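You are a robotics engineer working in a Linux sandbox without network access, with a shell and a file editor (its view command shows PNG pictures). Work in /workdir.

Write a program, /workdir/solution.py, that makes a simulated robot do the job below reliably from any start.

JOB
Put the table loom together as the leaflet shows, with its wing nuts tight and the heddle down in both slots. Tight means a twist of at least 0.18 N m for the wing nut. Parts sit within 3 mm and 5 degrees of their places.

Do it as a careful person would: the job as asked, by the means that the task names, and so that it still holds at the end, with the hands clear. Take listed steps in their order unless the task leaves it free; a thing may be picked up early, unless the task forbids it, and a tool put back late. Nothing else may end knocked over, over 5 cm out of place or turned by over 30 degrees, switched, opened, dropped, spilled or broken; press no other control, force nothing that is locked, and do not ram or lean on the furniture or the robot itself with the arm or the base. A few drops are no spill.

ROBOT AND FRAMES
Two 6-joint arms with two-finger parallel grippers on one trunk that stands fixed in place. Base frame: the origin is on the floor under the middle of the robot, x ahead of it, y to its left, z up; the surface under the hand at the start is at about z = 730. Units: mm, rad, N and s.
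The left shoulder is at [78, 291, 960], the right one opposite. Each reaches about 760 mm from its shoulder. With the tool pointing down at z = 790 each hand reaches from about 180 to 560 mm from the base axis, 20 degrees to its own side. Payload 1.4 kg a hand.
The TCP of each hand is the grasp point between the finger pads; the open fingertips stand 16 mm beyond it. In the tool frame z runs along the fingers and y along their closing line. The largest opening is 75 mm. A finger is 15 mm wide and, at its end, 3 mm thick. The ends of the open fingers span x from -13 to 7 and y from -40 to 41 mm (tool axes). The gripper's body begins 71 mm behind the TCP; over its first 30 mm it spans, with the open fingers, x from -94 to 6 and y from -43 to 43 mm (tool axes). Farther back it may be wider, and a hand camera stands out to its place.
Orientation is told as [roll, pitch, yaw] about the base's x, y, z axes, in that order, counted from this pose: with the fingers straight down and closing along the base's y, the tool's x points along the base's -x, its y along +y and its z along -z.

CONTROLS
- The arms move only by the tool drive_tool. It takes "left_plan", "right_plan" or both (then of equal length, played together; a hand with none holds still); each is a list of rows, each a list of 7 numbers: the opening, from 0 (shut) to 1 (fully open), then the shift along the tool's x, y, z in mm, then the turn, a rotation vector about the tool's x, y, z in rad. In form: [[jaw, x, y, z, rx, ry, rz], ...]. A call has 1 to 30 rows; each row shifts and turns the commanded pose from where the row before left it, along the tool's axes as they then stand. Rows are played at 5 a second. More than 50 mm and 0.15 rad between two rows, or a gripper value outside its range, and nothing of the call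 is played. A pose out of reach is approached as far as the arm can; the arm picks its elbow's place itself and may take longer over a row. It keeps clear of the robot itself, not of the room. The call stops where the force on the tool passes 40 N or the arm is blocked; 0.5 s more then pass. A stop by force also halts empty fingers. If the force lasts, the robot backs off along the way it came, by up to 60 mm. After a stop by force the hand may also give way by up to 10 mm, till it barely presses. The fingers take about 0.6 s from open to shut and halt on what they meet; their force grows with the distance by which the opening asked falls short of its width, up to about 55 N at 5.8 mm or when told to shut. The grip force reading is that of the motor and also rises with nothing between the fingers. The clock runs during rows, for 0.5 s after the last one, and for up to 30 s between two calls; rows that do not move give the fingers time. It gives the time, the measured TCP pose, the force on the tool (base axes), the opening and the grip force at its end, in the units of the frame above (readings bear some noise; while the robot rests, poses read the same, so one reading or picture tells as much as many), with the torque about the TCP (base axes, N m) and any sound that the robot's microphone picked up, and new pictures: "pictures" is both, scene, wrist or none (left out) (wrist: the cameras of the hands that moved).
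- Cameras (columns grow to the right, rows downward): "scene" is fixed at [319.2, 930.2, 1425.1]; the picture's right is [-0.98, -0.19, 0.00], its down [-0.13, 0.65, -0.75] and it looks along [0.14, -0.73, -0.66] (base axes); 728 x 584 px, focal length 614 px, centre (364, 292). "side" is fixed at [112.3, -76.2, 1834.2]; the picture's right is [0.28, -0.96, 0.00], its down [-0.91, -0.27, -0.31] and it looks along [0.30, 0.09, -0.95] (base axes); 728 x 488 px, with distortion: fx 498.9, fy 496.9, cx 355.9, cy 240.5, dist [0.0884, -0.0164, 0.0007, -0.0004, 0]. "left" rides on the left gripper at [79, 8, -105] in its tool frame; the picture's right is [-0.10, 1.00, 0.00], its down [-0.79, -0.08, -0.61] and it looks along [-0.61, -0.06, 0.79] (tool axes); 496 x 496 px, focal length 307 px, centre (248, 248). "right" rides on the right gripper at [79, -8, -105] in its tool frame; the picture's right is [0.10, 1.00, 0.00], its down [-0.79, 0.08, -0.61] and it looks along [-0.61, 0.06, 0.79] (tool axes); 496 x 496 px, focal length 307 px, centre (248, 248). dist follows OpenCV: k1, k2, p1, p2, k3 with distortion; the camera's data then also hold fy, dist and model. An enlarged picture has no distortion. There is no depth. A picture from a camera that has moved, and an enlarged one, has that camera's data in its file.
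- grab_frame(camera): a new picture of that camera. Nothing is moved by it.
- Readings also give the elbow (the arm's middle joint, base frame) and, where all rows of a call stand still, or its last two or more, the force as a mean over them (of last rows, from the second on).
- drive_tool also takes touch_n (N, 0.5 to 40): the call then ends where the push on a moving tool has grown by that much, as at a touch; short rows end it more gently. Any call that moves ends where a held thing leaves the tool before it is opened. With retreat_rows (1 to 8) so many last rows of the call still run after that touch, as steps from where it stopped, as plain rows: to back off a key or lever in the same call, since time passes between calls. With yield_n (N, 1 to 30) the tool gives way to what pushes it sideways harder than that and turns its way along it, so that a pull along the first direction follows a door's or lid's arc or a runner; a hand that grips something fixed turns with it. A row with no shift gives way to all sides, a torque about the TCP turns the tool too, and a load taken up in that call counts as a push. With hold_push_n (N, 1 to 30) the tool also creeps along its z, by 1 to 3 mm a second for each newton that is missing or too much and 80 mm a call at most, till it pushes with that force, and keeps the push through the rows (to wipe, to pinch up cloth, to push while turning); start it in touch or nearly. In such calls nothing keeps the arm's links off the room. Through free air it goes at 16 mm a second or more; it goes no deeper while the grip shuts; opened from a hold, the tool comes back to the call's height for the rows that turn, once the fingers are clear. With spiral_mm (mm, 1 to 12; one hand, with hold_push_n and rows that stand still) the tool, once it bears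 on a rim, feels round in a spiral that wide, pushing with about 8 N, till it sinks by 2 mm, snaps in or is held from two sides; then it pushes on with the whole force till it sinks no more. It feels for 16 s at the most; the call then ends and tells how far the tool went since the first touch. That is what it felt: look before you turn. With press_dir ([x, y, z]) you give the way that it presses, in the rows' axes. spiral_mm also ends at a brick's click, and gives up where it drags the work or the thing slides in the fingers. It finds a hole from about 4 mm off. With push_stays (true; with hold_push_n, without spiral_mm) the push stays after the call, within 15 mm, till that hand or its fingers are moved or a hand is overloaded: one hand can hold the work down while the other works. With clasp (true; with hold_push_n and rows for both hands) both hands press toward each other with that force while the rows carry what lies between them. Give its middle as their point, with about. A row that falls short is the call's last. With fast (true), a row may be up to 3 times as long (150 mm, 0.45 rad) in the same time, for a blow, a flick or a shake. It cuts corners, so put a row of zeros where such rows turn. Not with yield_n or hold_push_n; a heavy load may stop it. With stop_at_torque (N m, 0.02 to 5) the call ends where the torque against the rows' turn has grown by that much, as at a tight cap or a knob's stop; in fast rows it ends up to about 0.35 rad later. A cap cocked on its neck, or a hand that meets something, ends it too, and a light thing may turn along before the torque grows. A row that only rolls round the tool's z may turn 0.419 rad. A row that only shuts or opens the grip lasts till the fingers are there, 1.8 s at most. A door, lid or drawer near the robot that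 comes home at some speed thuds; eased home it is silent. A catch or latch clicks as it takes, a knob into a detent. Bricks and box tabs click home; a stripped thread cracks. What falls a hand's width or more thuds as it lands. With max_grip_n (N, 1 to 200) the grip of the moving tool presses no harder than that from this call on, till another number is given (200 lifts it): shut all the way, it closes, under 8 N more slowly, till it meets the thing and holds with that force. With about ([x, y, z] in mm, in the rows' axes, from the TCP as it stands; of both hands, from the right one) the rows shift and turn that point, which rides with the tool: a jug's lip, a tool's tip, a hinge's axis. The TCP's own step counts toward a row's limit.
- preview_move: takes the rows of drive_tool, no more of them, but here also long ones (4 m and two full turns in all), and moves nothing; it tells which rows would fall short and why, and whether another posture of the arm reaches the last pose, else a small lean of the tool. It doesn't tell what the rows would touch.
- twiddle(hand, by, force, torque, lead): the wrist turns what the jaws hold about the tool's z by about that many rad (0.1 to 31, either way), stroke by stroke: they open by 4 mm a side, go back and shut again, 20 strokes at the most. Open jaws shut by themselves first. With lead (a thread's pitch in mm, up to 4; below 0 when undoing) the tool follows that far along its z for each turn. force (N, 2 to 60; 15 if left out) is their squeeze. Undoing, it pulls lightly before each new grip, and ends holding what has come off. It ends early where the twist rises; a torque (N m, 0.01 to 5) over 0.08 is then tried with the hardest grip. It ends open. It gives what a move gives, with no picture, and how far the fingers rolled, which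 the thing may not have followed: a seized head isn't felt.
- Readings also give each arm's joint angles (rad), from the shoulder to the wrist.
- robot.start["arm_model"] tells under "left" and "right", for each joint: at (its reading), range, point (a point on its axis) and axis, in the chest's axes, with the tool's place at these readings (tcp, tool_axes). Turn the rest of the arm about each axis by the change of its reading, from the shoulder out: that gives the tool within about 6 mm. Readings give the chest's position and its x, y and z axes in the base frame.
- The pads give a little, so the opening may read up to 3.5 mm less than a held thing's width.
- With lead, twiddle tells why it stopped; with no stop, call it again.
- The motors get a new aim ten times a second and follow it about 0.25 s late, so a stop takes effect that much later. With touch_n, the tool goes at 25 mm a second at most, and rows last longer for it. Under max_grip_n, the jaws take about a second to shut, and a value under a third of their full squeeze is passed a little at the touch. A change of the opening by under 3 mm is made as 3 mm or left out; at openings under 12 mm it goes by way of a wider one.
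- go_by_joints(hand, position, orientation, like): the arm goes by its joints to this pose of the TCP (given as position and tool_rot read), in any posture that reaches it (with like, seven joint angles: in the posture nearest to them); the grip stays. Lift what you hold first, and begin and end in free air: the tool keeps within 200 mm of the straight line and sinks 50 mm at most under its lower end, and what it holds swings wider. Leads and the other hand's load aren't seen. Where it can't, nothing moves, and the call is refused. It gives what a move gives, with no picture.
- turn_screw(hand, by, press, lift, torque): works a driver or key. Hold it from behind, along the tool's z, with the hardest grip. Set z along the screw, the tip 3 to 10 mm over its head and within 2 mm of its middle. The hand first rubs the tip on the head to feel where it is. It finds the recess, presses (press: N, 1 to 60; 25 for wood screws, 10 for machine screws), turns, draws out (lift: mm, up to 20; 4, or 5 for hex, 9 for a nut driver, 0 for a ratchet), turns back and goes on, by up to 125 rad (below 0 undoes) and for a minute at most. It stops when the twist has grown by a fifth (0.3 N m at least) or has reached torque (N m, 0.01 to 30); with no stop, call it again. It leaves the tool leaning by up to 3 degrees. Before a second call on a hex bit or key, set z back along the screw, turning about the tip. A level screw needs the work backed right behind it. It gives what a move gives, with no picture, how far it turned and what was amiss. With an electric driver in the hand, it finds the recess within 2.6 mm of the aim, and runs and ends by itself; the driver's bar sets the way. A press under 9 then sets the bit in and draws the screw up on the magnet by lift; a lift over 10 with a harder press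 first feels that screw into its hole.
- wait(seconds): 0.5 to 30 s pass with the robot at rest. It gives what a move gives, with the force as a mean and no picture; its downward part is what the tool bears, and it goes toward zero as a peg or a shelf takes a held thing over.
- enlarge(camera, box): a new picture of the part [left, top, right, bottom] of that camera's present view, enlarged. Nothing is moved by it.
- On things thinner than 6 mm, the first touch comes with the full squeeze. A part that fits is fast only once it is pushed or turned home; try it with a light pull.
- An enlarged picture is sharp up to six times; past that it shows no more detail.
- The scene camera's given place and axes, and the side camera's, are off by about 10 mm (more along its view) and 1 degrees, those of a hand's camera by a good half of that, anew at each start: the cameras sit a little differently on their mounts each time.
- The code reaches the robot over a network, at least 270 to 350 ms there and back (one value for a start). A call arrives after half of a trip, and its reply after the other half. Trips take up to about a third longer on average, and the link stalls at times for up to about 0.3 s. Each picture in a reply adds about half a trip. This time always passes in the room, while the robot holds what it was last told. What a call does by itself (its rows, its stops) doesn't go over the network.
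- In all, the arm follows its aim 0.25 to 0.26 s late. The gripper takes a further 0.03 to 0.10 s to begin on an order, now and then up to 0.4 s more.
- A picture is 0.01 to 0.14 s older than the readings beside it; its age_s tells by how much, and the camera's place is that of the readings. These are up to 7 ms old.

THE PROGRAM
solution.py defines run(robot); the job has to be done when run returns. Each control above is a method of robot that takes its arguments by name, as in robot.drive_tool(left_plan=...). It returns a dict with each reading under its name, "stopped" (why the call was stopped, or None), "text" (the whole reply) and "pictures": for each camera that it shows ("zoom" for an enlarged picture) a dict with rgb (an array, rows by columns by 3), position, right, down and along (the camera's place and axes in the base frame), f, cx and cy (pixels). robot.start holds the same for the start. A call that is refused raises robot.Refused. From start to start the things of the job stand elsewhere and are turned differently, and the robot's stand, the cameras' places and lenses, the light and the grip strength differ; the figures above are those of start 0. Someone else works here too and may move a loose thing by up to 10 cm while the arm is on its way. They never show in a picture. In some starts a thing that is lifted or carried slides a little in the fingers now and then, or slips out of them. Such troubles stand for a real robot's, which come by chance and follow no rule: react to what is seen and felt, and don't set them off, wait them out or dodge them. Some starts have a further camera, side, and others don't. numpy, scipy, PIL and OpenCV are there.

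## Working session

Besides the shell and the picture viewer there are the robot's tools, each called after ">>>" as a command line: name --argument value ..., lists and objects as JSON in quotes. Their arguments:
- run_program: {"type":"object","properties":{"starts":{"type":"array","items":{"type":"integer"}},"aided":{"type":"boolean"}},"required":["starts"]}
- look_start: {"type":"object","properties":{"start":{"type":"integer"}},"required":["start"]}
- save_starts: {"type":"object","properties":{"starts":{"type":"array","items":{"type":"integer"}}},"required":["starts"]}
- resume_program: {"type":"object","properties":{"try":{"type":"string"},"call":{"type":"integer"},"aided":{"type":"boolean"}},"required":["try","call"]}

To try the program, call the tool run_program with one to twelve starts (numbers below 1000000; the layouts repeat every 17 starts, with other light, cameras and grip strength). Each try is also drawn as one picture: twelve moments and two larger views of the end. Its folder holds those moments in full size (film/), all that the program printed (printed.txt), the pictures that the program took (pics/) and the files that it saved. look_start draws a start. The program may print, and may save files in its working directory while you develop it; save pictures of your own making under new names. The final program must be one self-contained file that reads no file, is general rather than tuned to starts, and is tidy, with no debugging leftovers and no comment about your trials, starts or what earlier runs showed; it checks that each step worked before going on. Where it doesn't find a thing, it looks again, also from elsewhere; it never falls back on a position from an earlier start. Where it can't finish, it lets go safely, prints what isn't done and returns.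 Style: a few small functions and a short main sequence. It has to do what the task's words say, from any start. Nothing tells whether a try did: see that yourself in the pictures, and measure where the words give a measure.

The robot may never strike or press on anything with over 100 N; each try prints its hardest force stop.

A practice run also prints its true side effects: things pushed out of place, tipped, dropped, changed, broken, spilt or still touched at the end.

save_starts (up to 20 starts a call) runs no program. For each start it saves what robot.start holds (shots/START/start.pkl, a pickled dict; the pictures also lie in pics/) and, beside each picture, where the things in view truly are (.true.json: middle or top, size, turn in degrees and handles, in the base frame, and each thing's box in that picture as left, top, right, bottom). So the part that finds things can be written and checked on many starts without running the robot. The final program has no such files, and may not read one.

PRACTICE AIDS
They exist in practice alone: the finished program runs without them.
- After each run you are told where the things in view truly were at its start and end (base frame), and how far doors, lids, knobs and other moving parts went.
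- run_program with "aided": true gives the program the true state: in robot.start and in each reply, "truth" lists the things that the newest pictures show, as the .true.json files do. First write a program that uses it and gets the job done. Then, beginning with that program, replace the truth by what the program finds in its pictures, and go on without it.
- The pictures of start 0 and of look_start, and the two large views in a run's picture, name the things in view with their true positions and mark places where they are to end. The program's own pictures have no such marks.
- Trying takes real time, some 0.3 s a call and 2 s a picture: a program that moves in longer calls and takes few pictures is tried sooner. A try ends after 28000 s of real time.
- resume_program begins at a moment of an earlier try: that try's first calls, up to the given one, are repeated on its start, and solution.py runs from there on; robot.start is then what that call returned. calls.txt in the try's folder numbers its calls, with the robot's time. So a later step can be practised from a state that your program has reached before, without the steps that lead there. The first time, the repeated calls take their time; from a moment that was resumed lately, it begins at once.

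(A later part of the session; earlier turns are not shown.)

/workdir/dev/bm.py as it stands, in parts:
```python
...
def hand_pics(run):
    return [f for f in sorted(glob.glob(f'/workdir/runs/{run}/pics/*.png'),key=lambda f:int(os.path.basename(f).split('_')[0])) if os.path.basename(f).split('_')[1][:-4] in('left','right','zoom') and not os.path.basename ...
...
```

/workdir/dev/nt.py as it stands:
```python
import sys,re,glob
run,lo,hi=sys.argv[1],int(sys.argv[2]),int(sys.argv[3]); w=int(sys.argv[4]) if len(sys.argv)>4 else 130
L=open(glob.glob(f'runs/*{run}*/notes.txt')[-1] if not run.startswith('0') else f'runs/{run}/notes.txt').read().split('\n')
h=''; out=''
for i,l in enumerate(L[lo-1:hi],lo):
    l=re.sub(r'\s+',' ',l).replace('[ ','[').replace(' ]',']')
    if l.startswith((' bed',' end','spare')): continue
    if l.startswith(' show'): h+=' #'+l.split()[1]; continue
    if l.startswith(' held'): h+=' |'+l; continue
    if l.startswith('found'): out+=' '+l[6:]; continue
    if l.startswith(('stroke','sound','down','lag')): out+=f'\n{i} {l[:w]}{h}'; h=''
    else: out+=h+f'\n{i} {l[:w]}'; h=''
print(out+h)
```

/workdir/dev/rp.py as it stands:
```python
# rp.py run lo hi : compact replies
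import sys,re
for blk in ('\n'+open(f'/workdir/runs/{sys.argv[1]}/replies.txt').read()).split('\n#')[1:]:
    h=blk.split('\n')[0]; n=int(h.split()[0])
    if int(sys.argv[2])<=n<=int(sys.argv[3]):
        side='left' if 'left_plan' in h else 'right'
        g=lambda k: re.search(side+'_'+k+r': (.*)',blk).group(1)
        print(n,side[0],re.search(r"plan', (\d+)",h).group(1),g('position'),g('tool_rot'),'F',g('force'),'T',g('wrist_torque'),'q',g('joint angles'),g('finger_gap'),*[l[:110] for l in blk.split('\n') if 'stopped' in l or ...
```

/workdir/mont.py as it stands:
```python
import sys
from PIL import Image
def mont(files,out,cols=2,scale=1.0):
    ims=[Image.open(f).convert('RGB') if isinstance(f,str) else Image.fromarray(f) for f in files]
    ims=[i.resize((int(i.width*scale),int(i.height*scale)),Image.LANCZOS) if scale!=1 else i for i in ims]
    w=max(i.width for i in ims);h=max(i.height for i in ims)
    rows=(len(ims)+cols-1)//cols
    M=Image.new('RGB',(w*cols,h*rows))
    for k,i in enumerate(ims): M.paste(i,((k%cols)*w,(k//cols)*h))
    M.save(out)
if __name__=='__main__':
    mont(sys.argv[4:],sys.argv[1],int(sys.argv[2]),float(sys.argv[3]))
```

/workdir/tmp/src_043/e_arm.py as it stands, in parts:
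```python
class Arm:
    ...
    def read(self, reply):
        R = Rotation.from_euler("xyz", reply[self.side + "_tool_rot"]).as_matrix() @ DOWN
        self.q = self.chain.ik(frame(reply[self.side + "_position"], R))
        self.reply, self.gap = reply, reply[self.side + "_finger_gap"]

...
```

View /workdir/tmp/m.png

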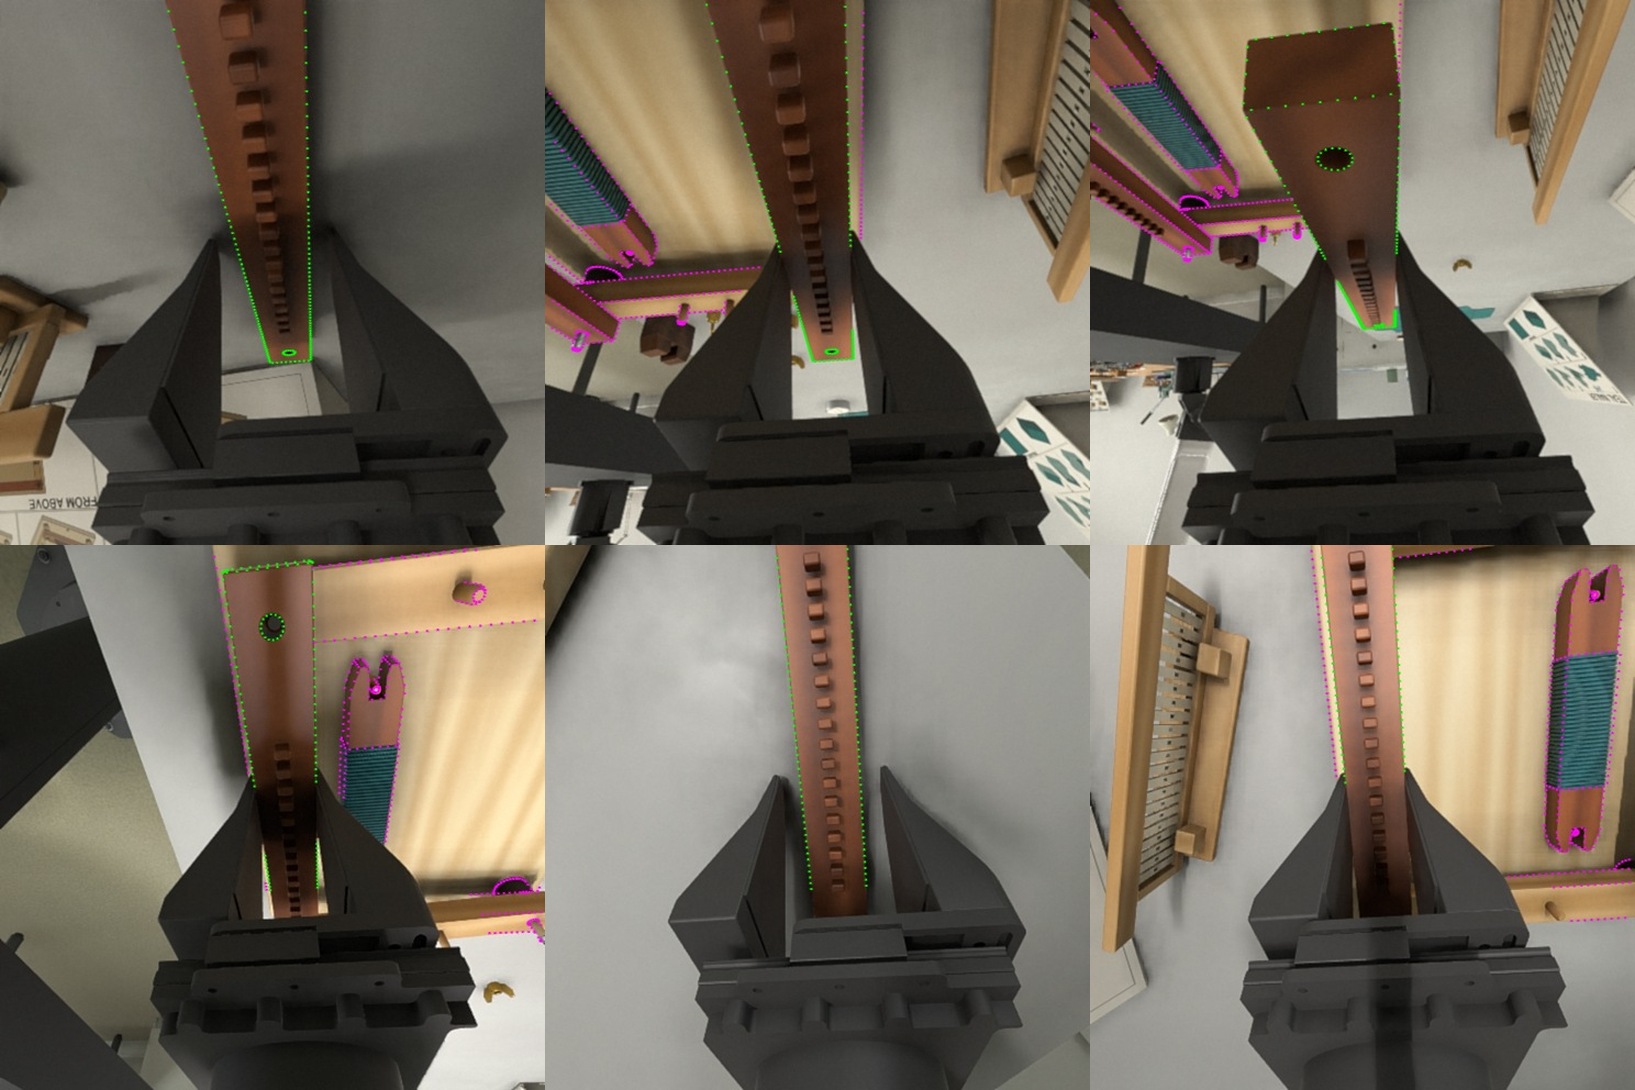

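```bash
cd /workdir; python dev/nt.py 044_start1760 600 665; python dev/nt.py 044_start1764 562 626; python dev/nt.py 044_start1765 578 660
```

```text
 #139
601 nut 0.59 1.3 102.33 ['nut[327, 192, 808] -77/0']
602  turn 0.0 [-1.27 5.04 0.86] T -0.02 19.1 t 9067.49 call 625 #140
605 nut 0.63 0.83 104.56 ['nut[327, 192, 808] 105/0']
606  turn 0.0 [-1.22 4.95 0.26] T 0.06 19.2 t 9081.02 call 628 #141
609 nut 0.65 0.27 104.95 ['nut[327, 192, 807] -75/0']
610 HALT stopped in row 12 (left hand): the held thing left the tool; the commanded pose is now the measured one []
611  turn 1.0 [0. 0. 0.] T 0.27 18.1 t 9093.95 call 631 #142
614 nut 0.65 0.19 178.74 ['nut[327, 192, 807] 179/0']
615  step 0.15 0.46 31.6 [0.16 -0.34 -0.2] [3.7, -1.7, -0.9]
616  turn 1.0 [0.16 -0.34 -0.2] T 0.46 31.6 t 9106.54 call 637 #143
619 nut 0.64 -0.01 176.93 ['nut[327, 192, 807] 177/0']
620 PLAN nut right [502. -194.] [550. 43. 804.] 0.9 0.92 call 640 t 9111.96
621 inspect nut [-3.39 6.39 -5.9] -0.89 0.57 0.54 #144
623 inspect nut [-0.08 -0.28 -1.25] -0.43 0.6 0.58 #145
625 at grasp [-0.5 -1.05 -2.59] [-0.63 0.83 -4.08] F [-0.9, -0.7, 4.7]
626 gripped 12.2 14.66
627 lifted 12.2
631 lag [-1.38 -0.5 -1.9] | held 0.29 [1.5 1.23 1.29 0.04 0.86 0.58] 12.2 #146
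635 stroke nut 0 [4.65 -0.98 -1.33 0.54 -1.52 -0.13] [-1.33 -1.33] F [2.2, 1.8, 6.7] err [2.5 -3.6 -2.3 4.] | held 0.33 [1.6 1.16 1.44 0.07 -0.72 0.84] 12.2 #147
639 stroke nut 1 [1.53 -1.9 -1.23 -0.87 0.17 1.41] [-1.23 -1.23] F [0.4, -1.0, 5.2] err [2.1 -3.7 -2.2 5.] | held 0.3 [1.51 0.35 1.57 0.58 -0.74 -0.8] 12.2 #148
643 stroke nut 2 [0.25 1.36 -0.96 -0.9 1.47 0.62] [-0.96 -0.96] F [2.1, 1.8, 6.0] err [2.6 -1.9 -2. 5.] | held 0.32 [2.16 1.21 0.85 0.9 0.72 -2.07] 12.2 #149
647 stroke nut 3 [6.06 2.58 -2.14 2.62 -1.79 -1.75] [-2.14 -2.14] F [1.1, 1.0, 3.3] err [2.9 -3.7 -2.2 2.] | held 0.33 [1.5 1.24 1.65 -0.04 -0.58 0.71] 12.2 #150
651 stroke nut 4 [-4.35 -2.05 -11.91 -0.8 2.07 0.85] [-11.91 -11.91] F [0.5, -0.2, 2.2] err [2.9 -2.6 -1.9 5.] | held 0.32 [1.75 1.22 1.15 0.62 0.82 -0.87] 12.2 #151
652 TIGHTEN left 0.2 0.2 0.17 call 674 #152
655 nut 0.16 5.6 40.09 ['nut[544, 30, 807] 22/0'] #153
658 nut 0.19 4.13 61.37 ['nut[544, 30, 807] 22/0'] #154
661 nut 0.15 4.59 59.27 ['nut[544, 30, 807] 22/0'] #155
664 nut 0.17 6.62 173.54 ['nut[544, 30, 807] 22/0']
665 TROUBLE the nut is not where it should be call 686 bed[438, 116, 770] 106/0; riser[490, 240, 757] 116/0; riser[550, 39, 757] 89/0;

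562 nut 0.52 -0.41 113.17 ['nut[376, 209, 807] -70/0']
563 HALT stopped in row 11 (left hand): the held thing left the tool; the commanded pose is now the measured one []
564  turn 1.7 [0. 0. 0.] T 0.01 18.5 t 8982.58 call 637 #124
567 nut 0.48 -0.54 -127.12 ['nut[376, 209, 807] -127/0']
568  step 0.15 0.36 31.4 [0.96 1.92 -0.52] [3.6, -1.5, 0.2]
569  turn 1.0 [0.96 1.92 -0.52] T 0.36 31.4 t 8998.63 call 643 #125
572 nut 0.51 -0.54 -126.76 ['nut[376, 209, 807] -128/0']
573 PLAN nut right [442. -162.] [546. -7. 804.] 0.68 0.79 call 646 t 9004.83
574 inspect nut [3. 2.34 -1.64] -4.14 0.66 0.57 #126
576 inspect nut [-0.25 -1.57 -0.81] 0.41 0.61 0.5 #127
578 at grasp [-0.81 0.36 -1.99] [0.02 1.3 -2.43] F [-1.8, -1.3, 4.9]
579 gripped 13.2 14.66
580 lifted 13.2
584 lag [-0.15 1.31 -1.02] | held 0.52 [1.43 0.75 2.99 -0.39 -1.08 -1.14] 13.2 #128
588 stroke nut 0 [-0.49 0.82 -4.63 -0.36 -0.23 0.83] [-4.63 -4.63] F [1.4, 0.4, 5.0] err None | held 0.54 [3.43 0.47 0.64 -0.39 -0.24 -2.11] 13.2 #129
589 TROUBLE the nut is not in the hand call 666 bed[457, 102, 770] -92/0; riser[539, -6, 757] 75/0; riser[369, 0, 757] 30/0; riser[376 heddle [692. 72. 738.] 0.63 block [494. -258. 730.] 0.54 block [510. -141. 730.] 0.46 nut [448. -91. 730.] 0.32
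597 PLAN nut right [448. -91.] [532. -14. 804.] 0.68 1.25 call 704 t 9113.56
598 inspect nut [-7.43 0.28 -3.63] -2.98 0.57 0.53 #130
600 inspect nut [-0.26 3.04 -1.89] 0.61 0.59 0.45 #131
602 at grasp [-1.45 2.26 -3.13] [-0.88 -0.62 -3.89] F [2.1, -0.4, 4.8]
603 inspect nut [-1.39 1.08 -3.11] 0.14 0.59 0.46 #132
605 at grasp [-1.65 1.78 -4.05] [-0.99 0.2 -3.25] F [-0.3, -0.3, 2.8]
606 inspect nut [0.63 -0.73 -2.63] -0.66 0.59 0.43 #133
608 at grasp [0.47 0.85 -3.6] [-1.13 1.65 -3.94] F [-0.9, -2.0, 3.9]
609 inspect nut [0.49 -0.39 -2.34] 0.37 0.56 0.46 #134
611 at grasp [0.27 -1.22 -3.43] [-1.42 0.44 -3.85] F [-0.6, -0.9, 4.3]
612 gripped 2.6 14.66
613 lifted 2.6
614 TROUBLE the nut is not in the hand call 723 bed[452, 98, 770] -94/0; riser[530, -13, 757] 73/0; riser[360, 0, 757] 28/0; riser[375 heddle [693. 71. 738.] 0.59 block [493. -258. 730.] 0.53 block [509. -144. 730.] 0.47 nut [428. -112. 730.] 0.24
623 PLAN nut right [428. -112.] [532. -14. 804.] 0.68 0.76 call 762 t 9212.46
624 inspect nut [3.25 -1.48 8.26] -14.64 0.24 0.09 #135
626 TROUBLE the nut is not where it should be call 765 bed[452, 98, 770] -94/0; riser[530, -13, 757] 73/0; riser[360, 0, 757] 28/0; ri

578  turn 1.35 [-4.9 3.43 1.49] T 0.26 21.2 t 9110.4 call 599 #129
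581 nut 0.55 0.17 161.04 []
582  step 0.15 0.4 31.3 [-2.31 -1.26 0.04] [9.4, 2.5, -0.1]
583  turn 1.0 [-2.31 -1.26 0.04] T 0.4 31.3 t 9123.97 call 605 #130
586 nut 0.54 0.12 157.87 []
587 PLAN nut right [711. -154.] [380. 240. 730.] 2.26 2.5 call 608 t 9135.99
588 inspect nut [2.17 -0.99 -4.46] -4.16 0.68 0.55 #131
590 inspect nut [0.4 2.15 0.84] -2.38 0.7 0.6 #132
592 at grasp [-0.01 4.24 -0.64] [-0.52 1.49 -1.62] F [-7.4, -1.8, 2.3]
593 inspect nut [-0.49 2.04 -0.23] 0.36 0.69 0.58 #133
595 at grasp [0.94 0.16 -0.79] [0.88 -0.71 -0.7] F [-6.1, -1.8, 2.5]
596 gripped 2.6 31.59
597 lifted 2.6
598 TROUBLE the nut is not in the hand call 621 bed[469, 25, 770] -91/0; riser[553, -81, 757] -93/0; riser[385, 132, 757] -61/0; riser heddle [646. 48. 738.] 0.66 block [384. -440. 730.] 0.56 block [440. -246. 730.] 0.55 nut [722. -151. 730.] 0.42
605 PLAN nut right [722. -151.] [300. 20. 730.] 2.11 3.3 call 659 t 9228.24
606 inspect nut [4.45 0.86 -5.95] 4.55 0.64 0.61 #134
608 inspect nut [4.84 0.28 -4.17] -0.09 0.59 0.59 #135
610 at grasp [1.66 -0.22 -5.56] [-1.14 -0.63 -4.95] F [-3.6, -0.1, 1.8]
611 inspect nut [3.58 0.27 -0.34] -0.04 0.6 0.6 #136
613 at grasp [4.98 0.7 -0.86] [0.83 -0.11 -0.66] F [-7.0, 0.1, 2.7]
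614 HALT stopped in row 14 (right hand): the force on the tool passed its limit at 40 N (the readings are from after the stop); the co
615 inspect nut [2.87 2.16 -2.2] 0.12 0.62 0.58 #137
617 at grasp [11.09 2.43 -2.62] [6.8 0.29 12.64] F [10.2, 0.3, -0.9]
618 HALT stopped in row 11 (right hand): the force on the tool passed its limit at 40 N (the readings are from after the stop); the co
619 inspect nut [0.84 4.31 -10.46] -4.44 0.6 0.06 #138
621 at grasp [25.88 11.36 -11.16] [-0.49 0.11 1.17] F [5.8, 0.8, -1.2]
622 TROUBLE the hand does not get at the nut call 676 bed[469, 25, 770] -91/0; riser[553, -81, 757] -93/0; riser[385, 132, 757] -61/0; heddle [646. 46. 738.] 0.62 block [384. -440. 730.] 0.57 block [440. -245. 730.] 0.56 nut [721. -151. 730.] 0.41
630 PLAN nut right [721. -151.] [300. -40. 730.] 1.32 3.98 call 712 t 9319.57
631 inspect nut [4.26 -1.85 -5.36] 2.99 0.57 0.54 #139
633 inspect nut [-0.59 2.55 0.85] 0.29 0.61 0.56 #140
635 at grasp [-0.48 0.18 -0.75] [0.86 -1.89 -2.5] F [-5.8, -0.7, 3.0]
636 gripped 12.5 14.66
637 lifted 12.5
639 down [4.9 -1.28 -2.51 -0.33 -1.23 0.16] F [-1.7, -3.7, 5.1] | held 0.57 [1.21 0.23 0.31 -0.39 0.01 1.36] 12.5
640 inspect nut [-0.32 1.36 -1.93] 1.32 0.62 0.58 #141
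642 TRUE ['nut[310, -44, 739] 68/0']
643 PLAN nut left [303. -35.] [546. 132. 804.] 0.0 0.6 call 733 t 9353.43
644 inspect nut [-2.29 -9.1 -0.96] -0.44 0.69 0.55 #142
646 inspect nut [1.74 1.19 0.76] 0.0 0.63 0.55 #143
648 at grasp [0.53 1.37 -0.76] [-0.62 1.46 -1.72] F [-0.6, 0.3, 3.2]
649 gripped 13.6 14.66
650 lifted 13.6
654 lag [2.18 1.19 5.47] | held 0.63 [1.08 0.12 1.29 1.38 -0.17 -0.22] 13.6 #144
658 stroke nut 0 [2.85 -1.86 -1.28 0.45 -0.4 0.32] [-1.28 -1.28] F [9.4, -1.7, 3.1] err [-0.3 0.8 -1.3 0.] | held 0.6 [0.82 0.13 1.63 1.11 -0.19 -0.44] 13.6 #145 | held 0.61 [0.82 0.12 1.53 1.17 -0.04 -0.42] 13.6
```

```bash
cd /workdir; python mont.py tmp/m.png 4 0.8 runs/044_start1760/show_1{45,47,51,52}.jpg runs/044_start1764/show_1{29,33,35}.jpg runs/044_start1765/show_13{3,4,6,7,8}.jpg; python dev/rp.py 044_start1764 660 668;  python dev/rp.py 044_start1765 660 677; grep -A3 "^#66[4-6]" runs/044_start1764/replies.txt | cut -c1-200
```

```text
662 r 20 [537.7, -0.1, 842.4] [0.018, -0.484, 0.354] F [0.6, 0.1, 1.3] T [-0.03, 0.01, -0.03] q [0.571, 0.995, 0.0, 0.927, 0.742, 1.653, 0.192] 13.2
663 r 15 [539.0, 3.3, 827.7] [0.021, -0.492, 0.356] F [1.4, 0.4, 5.0] T [0.0, 0.05, 0.05] q [0.574, 1.012, 0.0, 0.956, 0.688, 1.653, 0.192] 13.2
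666 r 18 [545.9, 4.3, 826.8] [0.032, -0.51, 0.334] F [-0.1, 0.4, 3.6] T [-0.12, 0.16, -0.03] q [0.567, 1.025, 0.0, 0.941, 0.672, 1.653, 0.204] 2.6
667 r 4 [546.4, 4.0, 828.2] [0.031, -0.513, 0.332] F [5.1, 3.9, 1.2] T [-0.11, 0.08, 0.0] q [0.567, 1.019, 0.0, 0.948, 0.667, 1.655, 0.206] 2.6
668 r 4 [546.5, 4.3, 826.6] [0.033, -0.515, 0.331] F [4.3, 3.6, -0.2] T [-0.03, 0.04, 0.04] q [0.567, 1.019, 0.0, 0.955, 0.658, 1.655, 0.206] 17.5
660 r 30 [715.3, -147.4, 887.4] [-0.032, -0.957, 0.647] F [-14.9, -1.6, -0.1] T [-0.02, -0.07, -0.08] q [0.159, 1.148, 0.0, 0.675, 0.412, 1.208, -0.293] 74.5
661 r 5 [723.9, -158.2, 833.7] [-0.051, -0.976, 0.663] F [2.7, 0.0, 1.9] T [-0.01, 0.09, -0.07] q [0.138, 1.22, 0.0, 0.761, 0.237, 1.19, -0.309] 74.5
664 r 16 [724.8, -158.4, 781.5] [-0.054, -0.951, 0.749] F [-10.5, -0.5, 3.2] T [0.0, 0.0, -0.1] q [0.127, 1.375, 0.0, 0.637, 0.257, 1.127, -0.384] 35.4
665 r 16 [731.0, -158.2, 765.6] [-0.073, -0.965, 0.764] F [-3.6, -0.1, 1.8] T [0.02, 0.02, 0.01] q [0.126, 1.449, 0.0, 0.56, 0.244, 1.126, -0.386] 35.4
668 r 20 [731.4, -158.8, 760.6] [-0.059, -0.96, 0.752] F [-7.0, 0.1, 2.7] T [-0.05, -0.02, 0.02] q [0.124, 1.48, 0.0, 0.511, 0.269, 1.124, -0.384] 35.7
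671 r 20 [734.3, -158.2, 777.4] [-0.054, -0.977, 0.756] F [10.2, 0.3, -0.9] T [-0.04, 0.11, -0.05] q [0.12, 1.463, 0.0, 0.489, 0.293, 1.107, -0.38] 35.4 stopped in row 14 (right hand): the force on the tool passed its limit at 40 N (the readings are from after th
674 r 20 [714.0, -162.0, 764.4] [0.026, -0.873, 0.679] F [5.8, 0.8, -1.2] T [-0.07, 0.11, -0.05] q [0.124, 1.452, 0.0, 0.492, 0.417, 1.129, -0.384] 35.4 stopped in row 11 (right hand): the force on the tool passed its limit at 40 N (the readings are from after th
677 r 30 [365.2, -461.9, 1000.9] [0.101, -0.32, -0.293] F [7.3, -3.2, 2.6] T [0.01, -0.02, 0.02] q [-0.543, 0.178, 0.0, 1.541, 1.136, 1.395, -0.241] 35.4
#666 drive_tool [('right_plan', 18)]
clock: 1822.5
left_position: [194.6, 419.1, 999.0]
left_tool_rot: [0.001, 0.063, 0.564]
```

View /workdir/tmp/m.png

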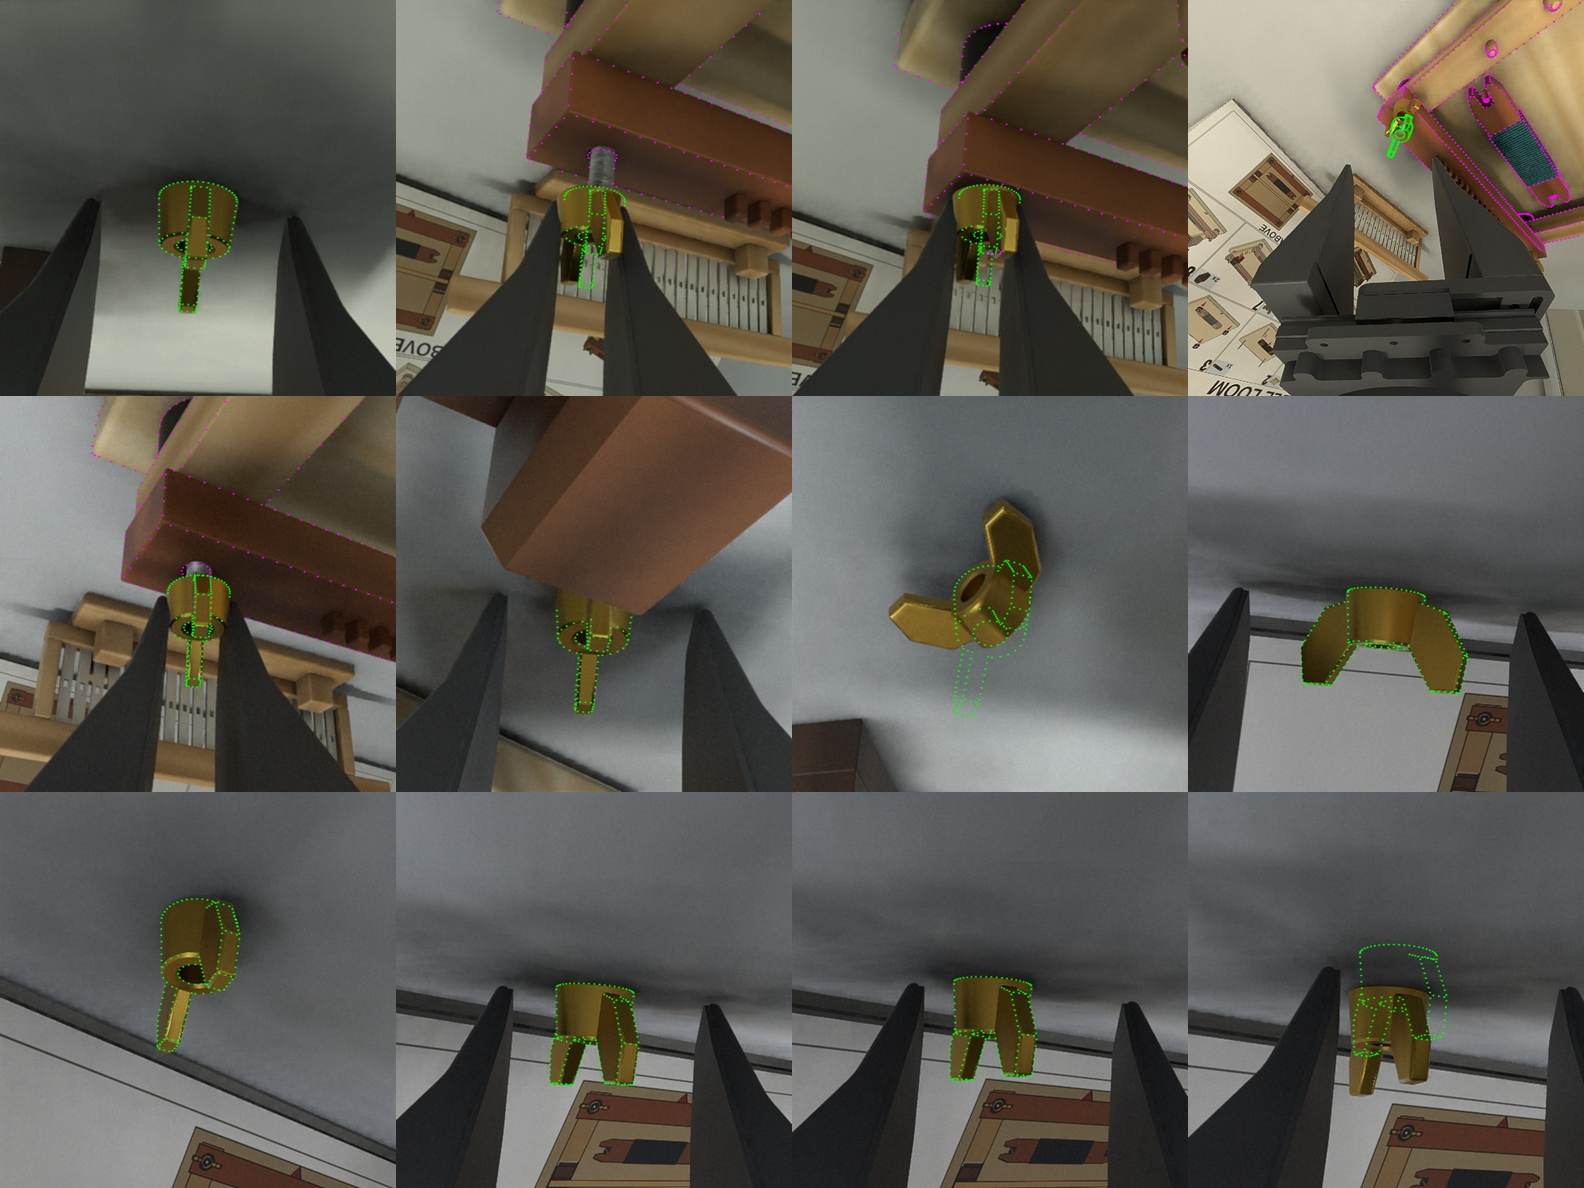

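```bash
cd /workdir; grep -n "found\|spare\|TROUBLE" runs/044_start1753/notes.txt | cut -c1-70 | awk '{printf "%s; ", $0} /TROUBLE/{print ""}' | sed 's/  */ /g; s/[0-9]*:found //g'; echo; grep -n "found\|spare\|TROUBLE" runs/044_start1766/notes.txt | cut -c1-70 | awk '{printf "%s; ", $0} /TROUBLE/{print ""}' | sed 's/  */ /g; s/[0-9]*:found //g'; cat dev/bn.py; ls runs/044_start1753/pics | head -5; ls runs/044_start1766/ runs/044_start1766/film | grep -v "show_\|bench" | tr '\n' ' '
```

```text
riser [437. -1. 730.] 0.6; beam [357. 375. 730.] 0.58; riser [382. -48. 730.] 0.58; beam [347. 442. 730.] 0.57; heddle [533. 144. 738.] 0.55; riser [ 480. -216. 730.] 0.53; block [307. -26. 730.] 0.53; nut [219. -18. 730.] 0.47; riser [ 400. -242. 730.] 0.46; shuttle [550. -82. 730.] 0.45; block [ 388. -134. 730.] 0.43; nut [226. -78. 730.] 0.43; 16:spare heddle [311. 485. 738.] 0.39; nut [ 263. -283. 730.] 0.34; nut [ 197. -167. 730.] 0.33; rail [431. 596. 730.] 0.33; rail [520. 137. 730.] 0.23; 43:TROUBLE the shuttle is not where it should be call 86 bed[348, 180,; 
riser [438. -2. 730.] 0.58; heddle [534. 144. 738.] 0.54; beam [357. 376. 730.] 0.52; block [307. -27. 730.] 0.51; shuttle [ 594. -156. 730.] 0.51; beam [348. 443. 730.] 0.5; nut [219. -18. 730.] 0.5; riser [ 476. -218. 730.] 0.49; riser [381. -50. 730.] 0.49; riser [ 398. -243. 730.] 0.48; block [ 387. -135. 730.] 0.46; 56:spare heddle [316. 488. 738.] 0.42; nut [ 199. -166. 730.] 0.38; rail [428. 595. 730.] 0.37; nut [ 263. -283. 730.] 0.36; nut [223. -80. 730.] 0.36; rail [518. 134. 730.] 0.24; 62:spare shuttle [ 342. -533. 730.] 0.24; 63:spare heddle [280. 515. 738.] 0.24; 64:spare riser [ 161. -263. 730.] 0.21; 239:TROUBLE the rail is out of reach call 310 bed[348, 180, 770] -8/0;; 
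heddle [534. 144. 738.] 0.55; nut [219. -18. 730.] 0.52; beam [357. 376. 730.] 0.51; block [307. -26. 730.] 0.51; beam [347. 443. 730.] 0.49; block [ 388. -135. 730.] 0.45; 247:spare heddle [272. 486. 738.] 0.45; nut [224. -80. 730.] 0.39; nut [ 263. -284. 730.] 0.37; nut [ 198. -167. 730.] 0.36; 251:spare heddle [486. 149. 738.] 0.26; rail [518. 130. 730.] 0.21; 253:TROUBLE the rail is out of reach call 345 bed[348, 180, 770] -8/0;; 
heddle [534. 144. 738.] 0.57; block [307. -26. 730.] 0.53; beam [358. 376. 730.] 0.52; beam [347. 443. 730.] 0.51; nut [219. -18. 730.] 0.5; nut [226. -79. 730.] 0.44; block [ 387. -134. 730.] 0.43; nut [ 262. -283. 730.] 0.34; 263:spare heddle [290. 486. 738.] 0.33; nut [ 197. -167. 730.] 0.32; 265:spare heddle [485. 141. 738.] 0.27; rail [518. 126. 730.] 0.22; 267:TROUBLE the rail is out of reach call 381 bed[348, 180, 770] -8/0;; 

riser [285. -94. 730.] 0.64; riser [ 451. -365. 730.] 0.63; heddle [548. 149. 738.] 0.63; shuttle [ 554. -184. 730.] 0.61; riser [ 360. -181. 730.] 0.58; riser [ 424. -205. 730.] 0.57; rail [321. 498. 730.] 0.57; block [234. -23. 730.] 0.54; block [ 289. -283. 730.] 0.54; nut [ 316. -401. 730.] 0.53; beam [372. 270. 730.] 0.53; nut [ 430. -142. 730.] 0.5; rail [363. 397. 730.] 0.49; nut [ 379. -122. 730.] 0.48; beam [345. 335. 730.] 0.48; nut [ 582. -292. 730.] 0.47; 20:spare rail [584. 176. 730.] 0.27; 21:spare heddle [496. 143. 738.] 0.27; 22:spare heddle [358. 413. 738.] 0.24; 28:TROUBLE the block is not where it should be call 62 bed[370, 89, 77; 
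riser [ 359. -182. 730.] 0.63; riser [ 423. -206. 730.] 0.62; heddle [548. 150. 738.] 0.61; shuttle [ 555. -185. 730.] 0.6; riser [ 451. -366. 730.] 0.59; riser [285. -96. 730.] 0.58; rail [321. 498. 730.] 0.57; block [ 288. -284. 730.] 0.55; beam [372. 270. 730.] 0.53; beam [345. 335. 730.] 0.52; block [235. -22. 730.] 0.52; nut [ 430. -143. 730.] 0.48; rail [363. 397. 730.] 0.47; nut [ 316. -401. 730.] 0.46; nut [ 582. -293. 730.] 0.45; nut [ 378. -123. 730.] 0.45; 46:spare rail [535. 155. 730.] 0.29; 47:spare heddle [500. 161. 738.] 0.23; 48:spare heddle [331. 365. 738.] 0.21; 70:TROUBLE the shuttle is not where it should be call 125 bed[370, 89,; 
shuttle [ 517. -203. 730.] 0.63; heddle [548. 150. 738.] 0.62; riser [ 359. -183. 730.] 0.62; riser [ 424. -207. 730.] 0.6; riser [ 451. -366. 730.] 0.59; riser [285. -96. 730.] 0.58; rail [322. 498. 730.] 0.57; block [ 288. -284. 730.] 0.55; block [ 300. -161. 730.] 0.53; beam [372. 270. 730.] 0.52; beam [345. 335. 730.] 0.5; nut [ 316. -401. 730.] 0.47; nut [ 380. -124. 730.] 0.47; rail [364. 396. 730.] 0.47; nut [ 582. -293. 730.] 0.46; nut [ 431. -144. 730.] 0.45; 88:spare rail [535. 150. 730.] 0.28; 89:spare heddle [500. 161. 738.] 0.23; 90:spare heddle [363. 414. 738.] 0.21; 584:TROUBLE the nut is not where it should be call 659 bed[367, 88, 77; 
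heddle [547. 150. 738.] 0.65; block [ 288. -284. 730.] 0.6; block [ 300. -160. 730.] 0.54; nut [ 582. -292. 730.] 0.46; 590:spare heddle [498. 158. 738.] 0.27; 594:TROUBLE the nut is not where it should be call 698 bed[367, 88, 77; 
exec(open('/workdir/dev/bm.py').read())
def recs(run):
    out=[]
    with open(f'/workdir/runs/{run}/records.pkl','rb') as f:
        while True:
            try: out.append(pickle.load(f))
            except EOFError: return out
_C={}
def state(run,r,base=None):
    """bench, arm, views for a new-style record"""
    if run not in _C: _C[run]=first_bench(base or run),hand_pics(run)[1 if base else 0:]
    b,pics=_C[run]; arm=b.arms[r['side']=='right']; b.parts=[]; b.bed.pose=r['bed'].copy()
    for k,pose,seat in r['parts']:
        p=Part(k,pose); p.seat=seat; b.parts.append(p)
    key=(run,len(b.seated()))
    if _C.get('key')!=key:
        b.loom=b.bed.shape
        for p in b.seated()[:1]: b.fix(p,p.seat)
        _C['key']=key
    return b,arm,[view_of(arm,pics[n-1],gap) for n,gap in r['views']]
def crop(v,items,centre,half=60,z=5,others=()):
    u=v.project(centre); l,t=(u-half).astype(int); M=np.float32([[z,0,-l*z+(z-1)/2],[0,z,-t*z+(z-1)/2]])
    img=cv2.warpAffine(v.rgb,M,(2*half*z,2*half*z),flags=cv2.INTER_CUBIC)
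    for k,(S,T) in enumerate(items):
        i,w=outline(v,S,T,[*others,*hand_of(v,S)])
        for p in v.project(apply(T,S.points[i])): cv2.circle(img,tuple(np.rint(M@np.r_[p,1]).astype(int)),1,[(0,255,0),(255,0,255),(0,255,255)][k],-1)
    return img
def sheet(ims,cols,path='/workdir/tmp/a.png'):
    ims=ims+[np.zeros_like(ims[0])]*(-len(ims)%cols)
    cv2.imwrite(path,np.vstack([np.hstack(ims[i:i+cols]) for i in range(0,len(ims),cols)])[...,::-1])
000_left.json
000_left.png
000_right.json
000_right.png
000_scene.json
runs/044_start1766/: bare0.png bare1.png bare2.png bare3.png calls.txt film film.png notes.txt pics printed.txt records.pkl replies.txt solution.py start.pkl  runs/044_start1766/film: 00_0s.png 01_57s.png 02_102s.png 03_217s.png 04_316s.png 05_490s.png 06_687s.png 07_990s.png 08_1158s.png 09_1431s.png 10_1678s.png 11_1941s.png 
```

```bash
cd /workdir; cat dev/bm.py; python - <<'E'
exec(open('dev/bn.py').read())
p=hand_pics('044_start1753'); print(len(p), p[:3])
E
python mont.py tmp/m.png 4 0.75 $(ls runs/044_start1753/pics/*_left.png | sed -n 2,4p) runs/044_start1766/show_00{2,9}.jpg $(ls runs/044_start1766/show_*.jpg | tail -2) runs/044_start1753/show_002.jpg; python mont.py tmp/a.png 2 1 runs/044_start1764/film/11_*.png runs/044_start1766/film/11_*.png
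```

```text
exec(open('/workdir/dev/lib.py').read()); exec(open('/workdir/dev/save.py').read())
import json
from PIL import Image
def note(*a): pass
def picture(path):
    d=json.load(open(path[:-4]+'.json')); d['rgb']=np.array(Image.open(path).convert('RGB')); return d
def view_of(arm,path,gap=75):
    p=picture(path); arm.q=arm.chain.ik(camera_pose(p)@inv(arm.lens)); arm.gap=gap; return View(arm,p)
def hand_pics(run):
    return [f for f in sorted(glob.glob(f'/workdir/runs/{run}/pics/*.png'),key=lambda f:int(os.path.basename(f).split('_')[0])) if os.path.basename(f).split('_')[1][:-4] in('left','right','zoom') and not os.path.basename(f).startswith('000')]
def records(run):
    out=[]
    with open(f'/workdir/runs/{run}/measures.pkl','rb') as f:
        while True:
            try: out.append(pickle.load(f))
            except EOFError: return out
def first_bench(run):
    return restore(None,min(glob.glob(f'/workdir/runs/{run}/bench*.pkl'),key=lambda f:int(os.path.basename(f)[5:-4])))
_B={}
def setup(run,r):
    if run not in _B: _B[run]=first_bench(run),hand_pics(run)
    b,pics=_B[run]; arm=b.arms[r['side']=='right']; b.parts=[]; b.bed.pose=r['before'][1].copy()
    key=(run,len(r['seated']))
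    for k,s in r['seated']:
        p=Part(k,b.bed.pose@s); p.seat=s; b.parts.append(p)
    if _B.get('key')!=key:
        b.loom=b.bed.shape
        for p in b.parts[:1]: b.fix(p,p.seat)
        _B['key']=key
    return b,arm,[view_of(arm,pics[n-1],gap) for n,gap in r['views']]
def terr(r,T,bed):
    k=r['kind']; c=apply(T,(0,0,MID[k]))
    tb=[t for t in r['truth'] if t['name']=='loom bed']; tp=sorted([t for t in r['truth'] if t['name'].endswith(k) and norm(np.array(t['centre'])-c)<30],key=lambda t:norm(np.array(t['centre'])-c))
    if not tb or not tp: return None
    B=shift(*tb[0]['centre'][:2],730,yaw_of(bed)+wrap(np.radians(tb[0]['yaw'])-yaw_of(bed),PI))
    return apply(inv(bed),c)-apply(inv(B),tp[0]['centre'])
def true_bed(R,j):
    """true bed pose with the yaw refined from risers seated on it at any moment at which it lay the same"""
    tb=[t for t in R[j]['truth'] if t['name']=='loom bed']
    if not tb: return None
    tb=tb[0]; y=np.radians(tb['yaw']); y+=round((yaw_of(R[j]['bed'])-y)/PI)*PI; B=shift(*tb['centre'][:2],730,y); P={}
    for r in R:
        o=[t for t in r['truth'] if t['name']=='loom bed']
        if o and o[0]['centre']==tb['centre'] and o[0]['yaw']==tb['yaw']:
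            for t in r['truth']:
                if t['name'].endswith(('riser','nut')) and t['centre'][2]>750:
                    p=apply(inv(B),t['centre'])[:2]
                    for at in BOLTS:
                        if norm(p-at)<3 and (t['centre'][2]==757 or t['centre'][2]==807): P[(at,tuple(t['centre']))]=p
    A=[np.diag([1/.3,1/.3,1/.005])]; b=[np.zeros(3)]
    for (at,_),p in P.items():
        s=0.42*np.sqrt(sum(k[0]==at for k in P)); A.append(np.array([[1,0,-at[1]],[0,1,at[0]]])/s); b.append((p-at)/s)
    d=np.linalg.lstsq(np.vstack(A),np.concatenate(b),rcond=None)[0]
    return B@shift(d[0],d[1],0,d[2])
def cases(runs,most=4):
    out=[]
    for run in runs:
        R=records(run); n=0
        for j,r in enumerate(R):
            n=n+1 if j and np.array_equal(r['target'],R[j-1]['target']) else 0
            if n>=most: continue
            B=true_bed(R,j)
            if B is None: continue
            b,arm,views=setup(run,r); c=apply(views[0].tool@r['held'],(0,0,MID[r['kind']]))
            tp=sorted([t for t in r['truth'] if t['name'].endswith(r['kind']) and norm(np.array(t['centre'])-c)<30],key=lambda t:norm(np.array(t['centre'])-c))
            if not tp or (r['kind']=='nut' and len(tp)>1): continue
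            t=apply(inv(B),tp[0]['centre'])
            if abs(t[2]-apply(inv(r['bed']),c)[2])>8 and r['kind']!='heddle': continue
            out.append(dict(run=run,j=j,n=n,r=r,true=t,tilt=tp[0]['tilt'],tyaw=np.radians(tp[0]['yaw']+90*(r['kind'] in('rail','block')))-yaw_of(B)))
    return out
def err(c,T,bed): return apply(inv(bed)@T,(0,0,MID[c['r']['kind']]))-c['true']
def name(c): return f"{c['run'].replace('034_start','')}:{c['j']}{c['r']['kind'][:3]}"
def summary(tag,C,E,lim=2.5):
    E=np.array(E); d=norm(E[:,:2]); ok=d<lim
    print(f"{tag}: n={len(d)} med {np.median(d):.2f} rms(ok) {np.sqrt((d[ok]**2).mean()):.2f} >1.7: {(d>1.7).sum()} >{lim}: {(~ok).sum()} z {E[:,2].mean():.2f}+-{E[:,2].std():.2f} |",' '.join(f'{name(c)}={x:.1f}' for c,x in zip(C,d) if x>=lim),flush=True)
def fresh(run):
    s=int(run.split('start')[1]); path=f'/workdir/runs/{run}/start.pkl'
    st=pickle.load(open(path if os.path.exists(path) else f'/workdir/shots/{s}/start.pkl','rb')); b=Bench(Fake(st)); V=[]
    for f in hand_pics(run)[:22]:
        V.append(view_of(b.arms['right' in os.path.basename(f)],f))
    return b,V
def true0(run):
    s=int(run.split('start')[1])%17; T0={}
    for f in glob.glob(f'/workdir/shots/{s}/pics/*.true.json'):
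        d=json.load(open(f)); d=d['things'] if isinstance(d,dict) else d
        for t in d: T0[(t['name'],tuple(t['centre']))]=t
    return list(T0.values())
138 ['/workdir/runs/044_start1753/pics/008_left.png', '/workdir/runs/044_start1753/pics/011_left.png', '/workdir/runs/044_start1753/pics/013_left.png']
```

View /workdir/tmp/m.png

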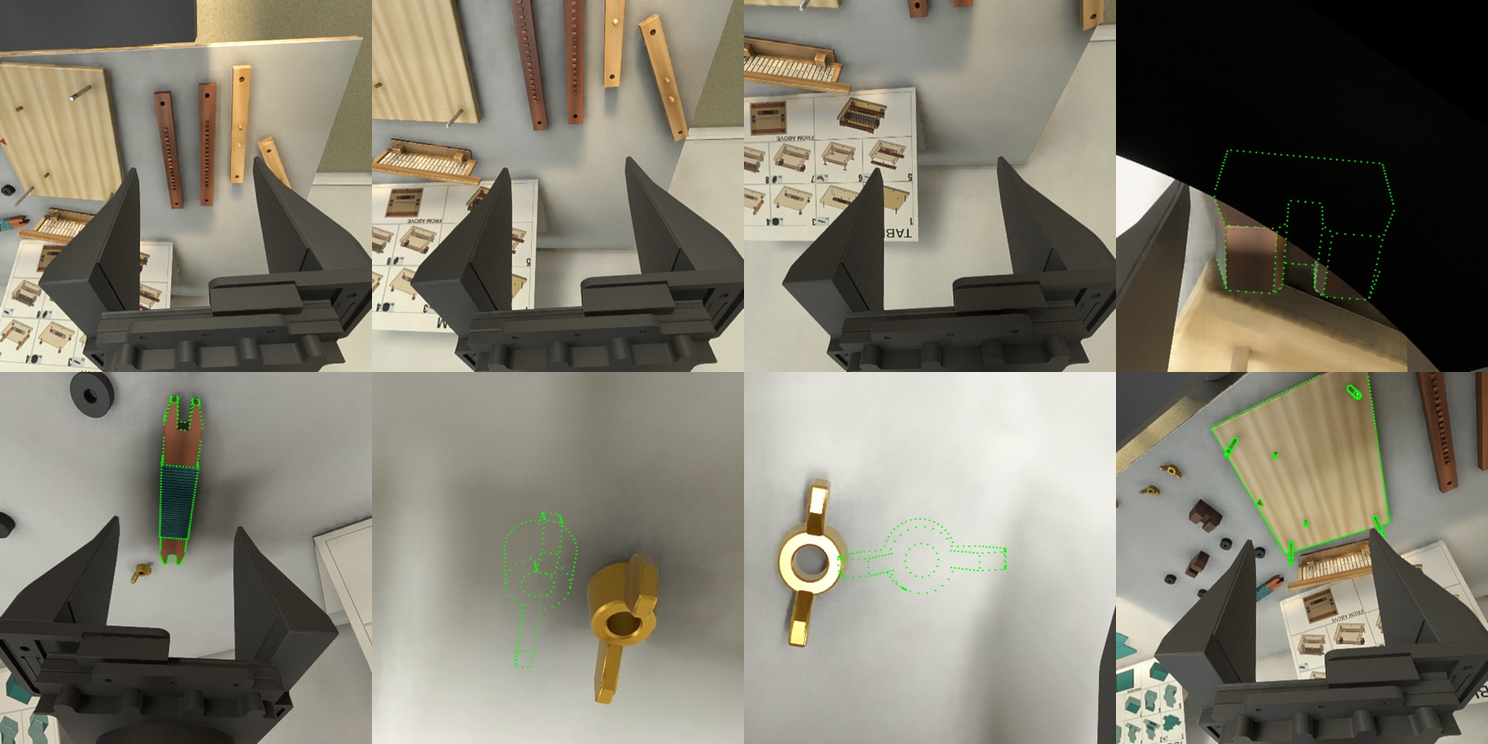

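View /workdir/tmp/a.png

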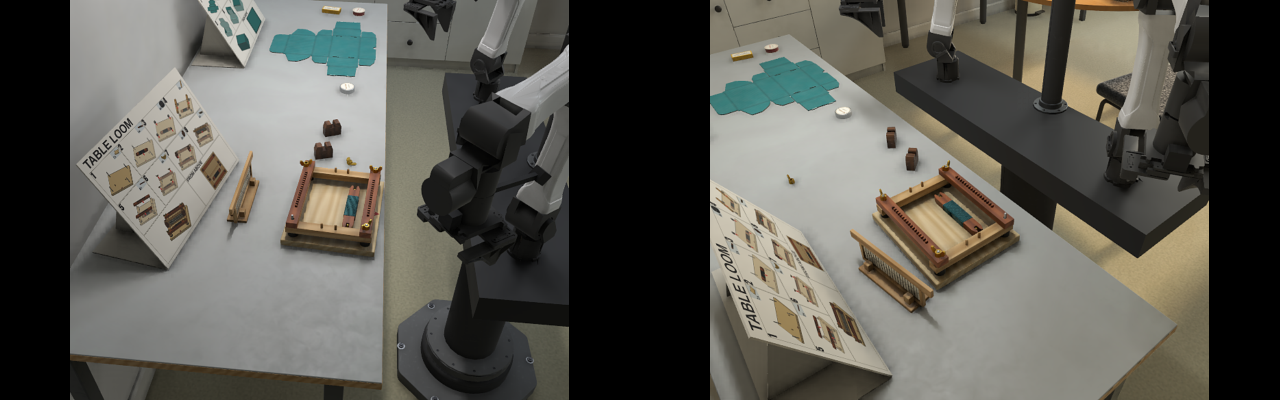

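```bash
cd /workdir; python - <<'E'
import glob,re,numpy as np
for run in ['039','040','044']:
  for f in sorted(glob.glob(f'runs/{run}_*/notes.txt')):
    seq=[];out=[];q=0
    for l in open(f):
        if l.startswith('   held'): q=float(l.split()[1])
        if l.startswith('stroke nut'):
            v=[float(x) for x in re.findall(r'-?\d+\.?\d*(?:e-?\d+)?',l)]
            seq.append(f'{v[3]:.1f}'+(f'(q{q})' if q<0.45 else ''))
        elif l.startswith('nut ') and seq: 
            out.append(' '.join(seq)+f' => h{float(l.split()[2]):.1f}'+('?' if float(l.split()[1])<.33 else '')); seq=[]
        elif l.startswith('TROUBLE') and seq: out.append(' '.join(seq)+' => TROUBLE'); seq=[]
    if out: print(f[5:18],' | '.join(out))
E
grep -h "^END" runs/044_start1764/notes.txt runs/044_start1763/notes.txt | tr ';' '\n' | grep -v "/0$\|/1$"; grep -ho "nut\[[^]]*\] -\?[0-9]*/[0-9]\{2,3\}" runs/04[12]_*/notes.txt | sort | uniq | head
```

```text
040_start1709 -5.5 => h5.9 | -1.3 -6.5 => h5.3 | -6.2 => h5.8 | -6.2 => h5.8
040_start1711 -6.8 => h6.5 | -3.4 -8.4 => h6.0 | -0.3 -0.5 -0.2 -0.4 -0.3 -5.4 => h4.8 | -6.0 => h5.4
040_start1714 -0.6 -6.5 => h5.9
040_start1716 -7.6 => h5.8 | -0.8 -5.4 => h5.1 | -2.9(q0.42) -2.4 -7.7 => h5.8 | -5.5 => h6.0
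044_start1751 -0.5 -0.4 -6.0 => h6.3 | -7.6 => h6.2 | -0.8 -6.5 => h5.4 | -0.5 -0.2 -0.7 -0.9 -5.3 => h5.7
044_start1752 -6.2 => h5.6 | 0.1 -5.9 => h6.0 | -5.7 => h5.7 | -5.0 -1.5 -5.2 => h5.6
044_start1754 -2.6 -2.1 -8.1 => h5.4 | -0.5 -0.5 -5.5 => h5.5 | -1.7 -7.3 => h5.5 | -5.6 => h3.9
044_start1756 -0.6(q0.41) -1.1 -1.4 -5.8(q0.42) => h5.9 | -0.8 -0.1 -0.6 -5.7 => h6.2 | -5.3 => h6.5 | -1.1 -6.4 => h5.4
044_start1760 -6.8 => h5.5 | -0.8 -0.9 -6.0 => h5.7 | -5.7(q0.37) -2.5(q0.37) -1.5(q0.34) -2.7(q0.36) -1.5(q0.34) -2.6(q0.36) -2.7(q0.36) -2.6(q0.36) -2.6(q0.35) -2.5(q0.36) -2.5(q0.37) -2.2(q0.34) -2.8(q0.37) -2.1(q0.36) -2.2(q0.34) -1.2(q0.34) -7.5(q0.21) => h6.1 | -1.3(q0.33) -1.2(q0.3) -1.0(q0.32) -2.1(q0.33) -11.9(q0.32) => h5.6?
044_start1762 -1.4 -7.0 => h5.7 | -5.7 => h4.0 | -6.5 => h5.7 | -5.2 => h5.1
044_start1764 0.4(q0.44) 0.0 -6.0 => h6.2 | -7.8 => h5.5 | -4.6 => TROUBLE
044_start1765 -0.8 -6.5 => h5.6 | -1.3 -6.5 => h6.1 | -3.6 -0.3 -0.4 -4.2 => h6.2 | -1.3 -1.3 -6.5 => h5.7
044_start1766 -1.4 -1.5 -7.4 => h5.3 | -5.9 => h5.3 | -0.5 -0.7 -0.8 -0.6 -6.1 => h5.0
 nut[426, -116, 736] 140/96
 rail[453, -32, 742] 84/90
nut[725, -105, 736] 84/96
nut[726, -105, 736] 85/96
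```

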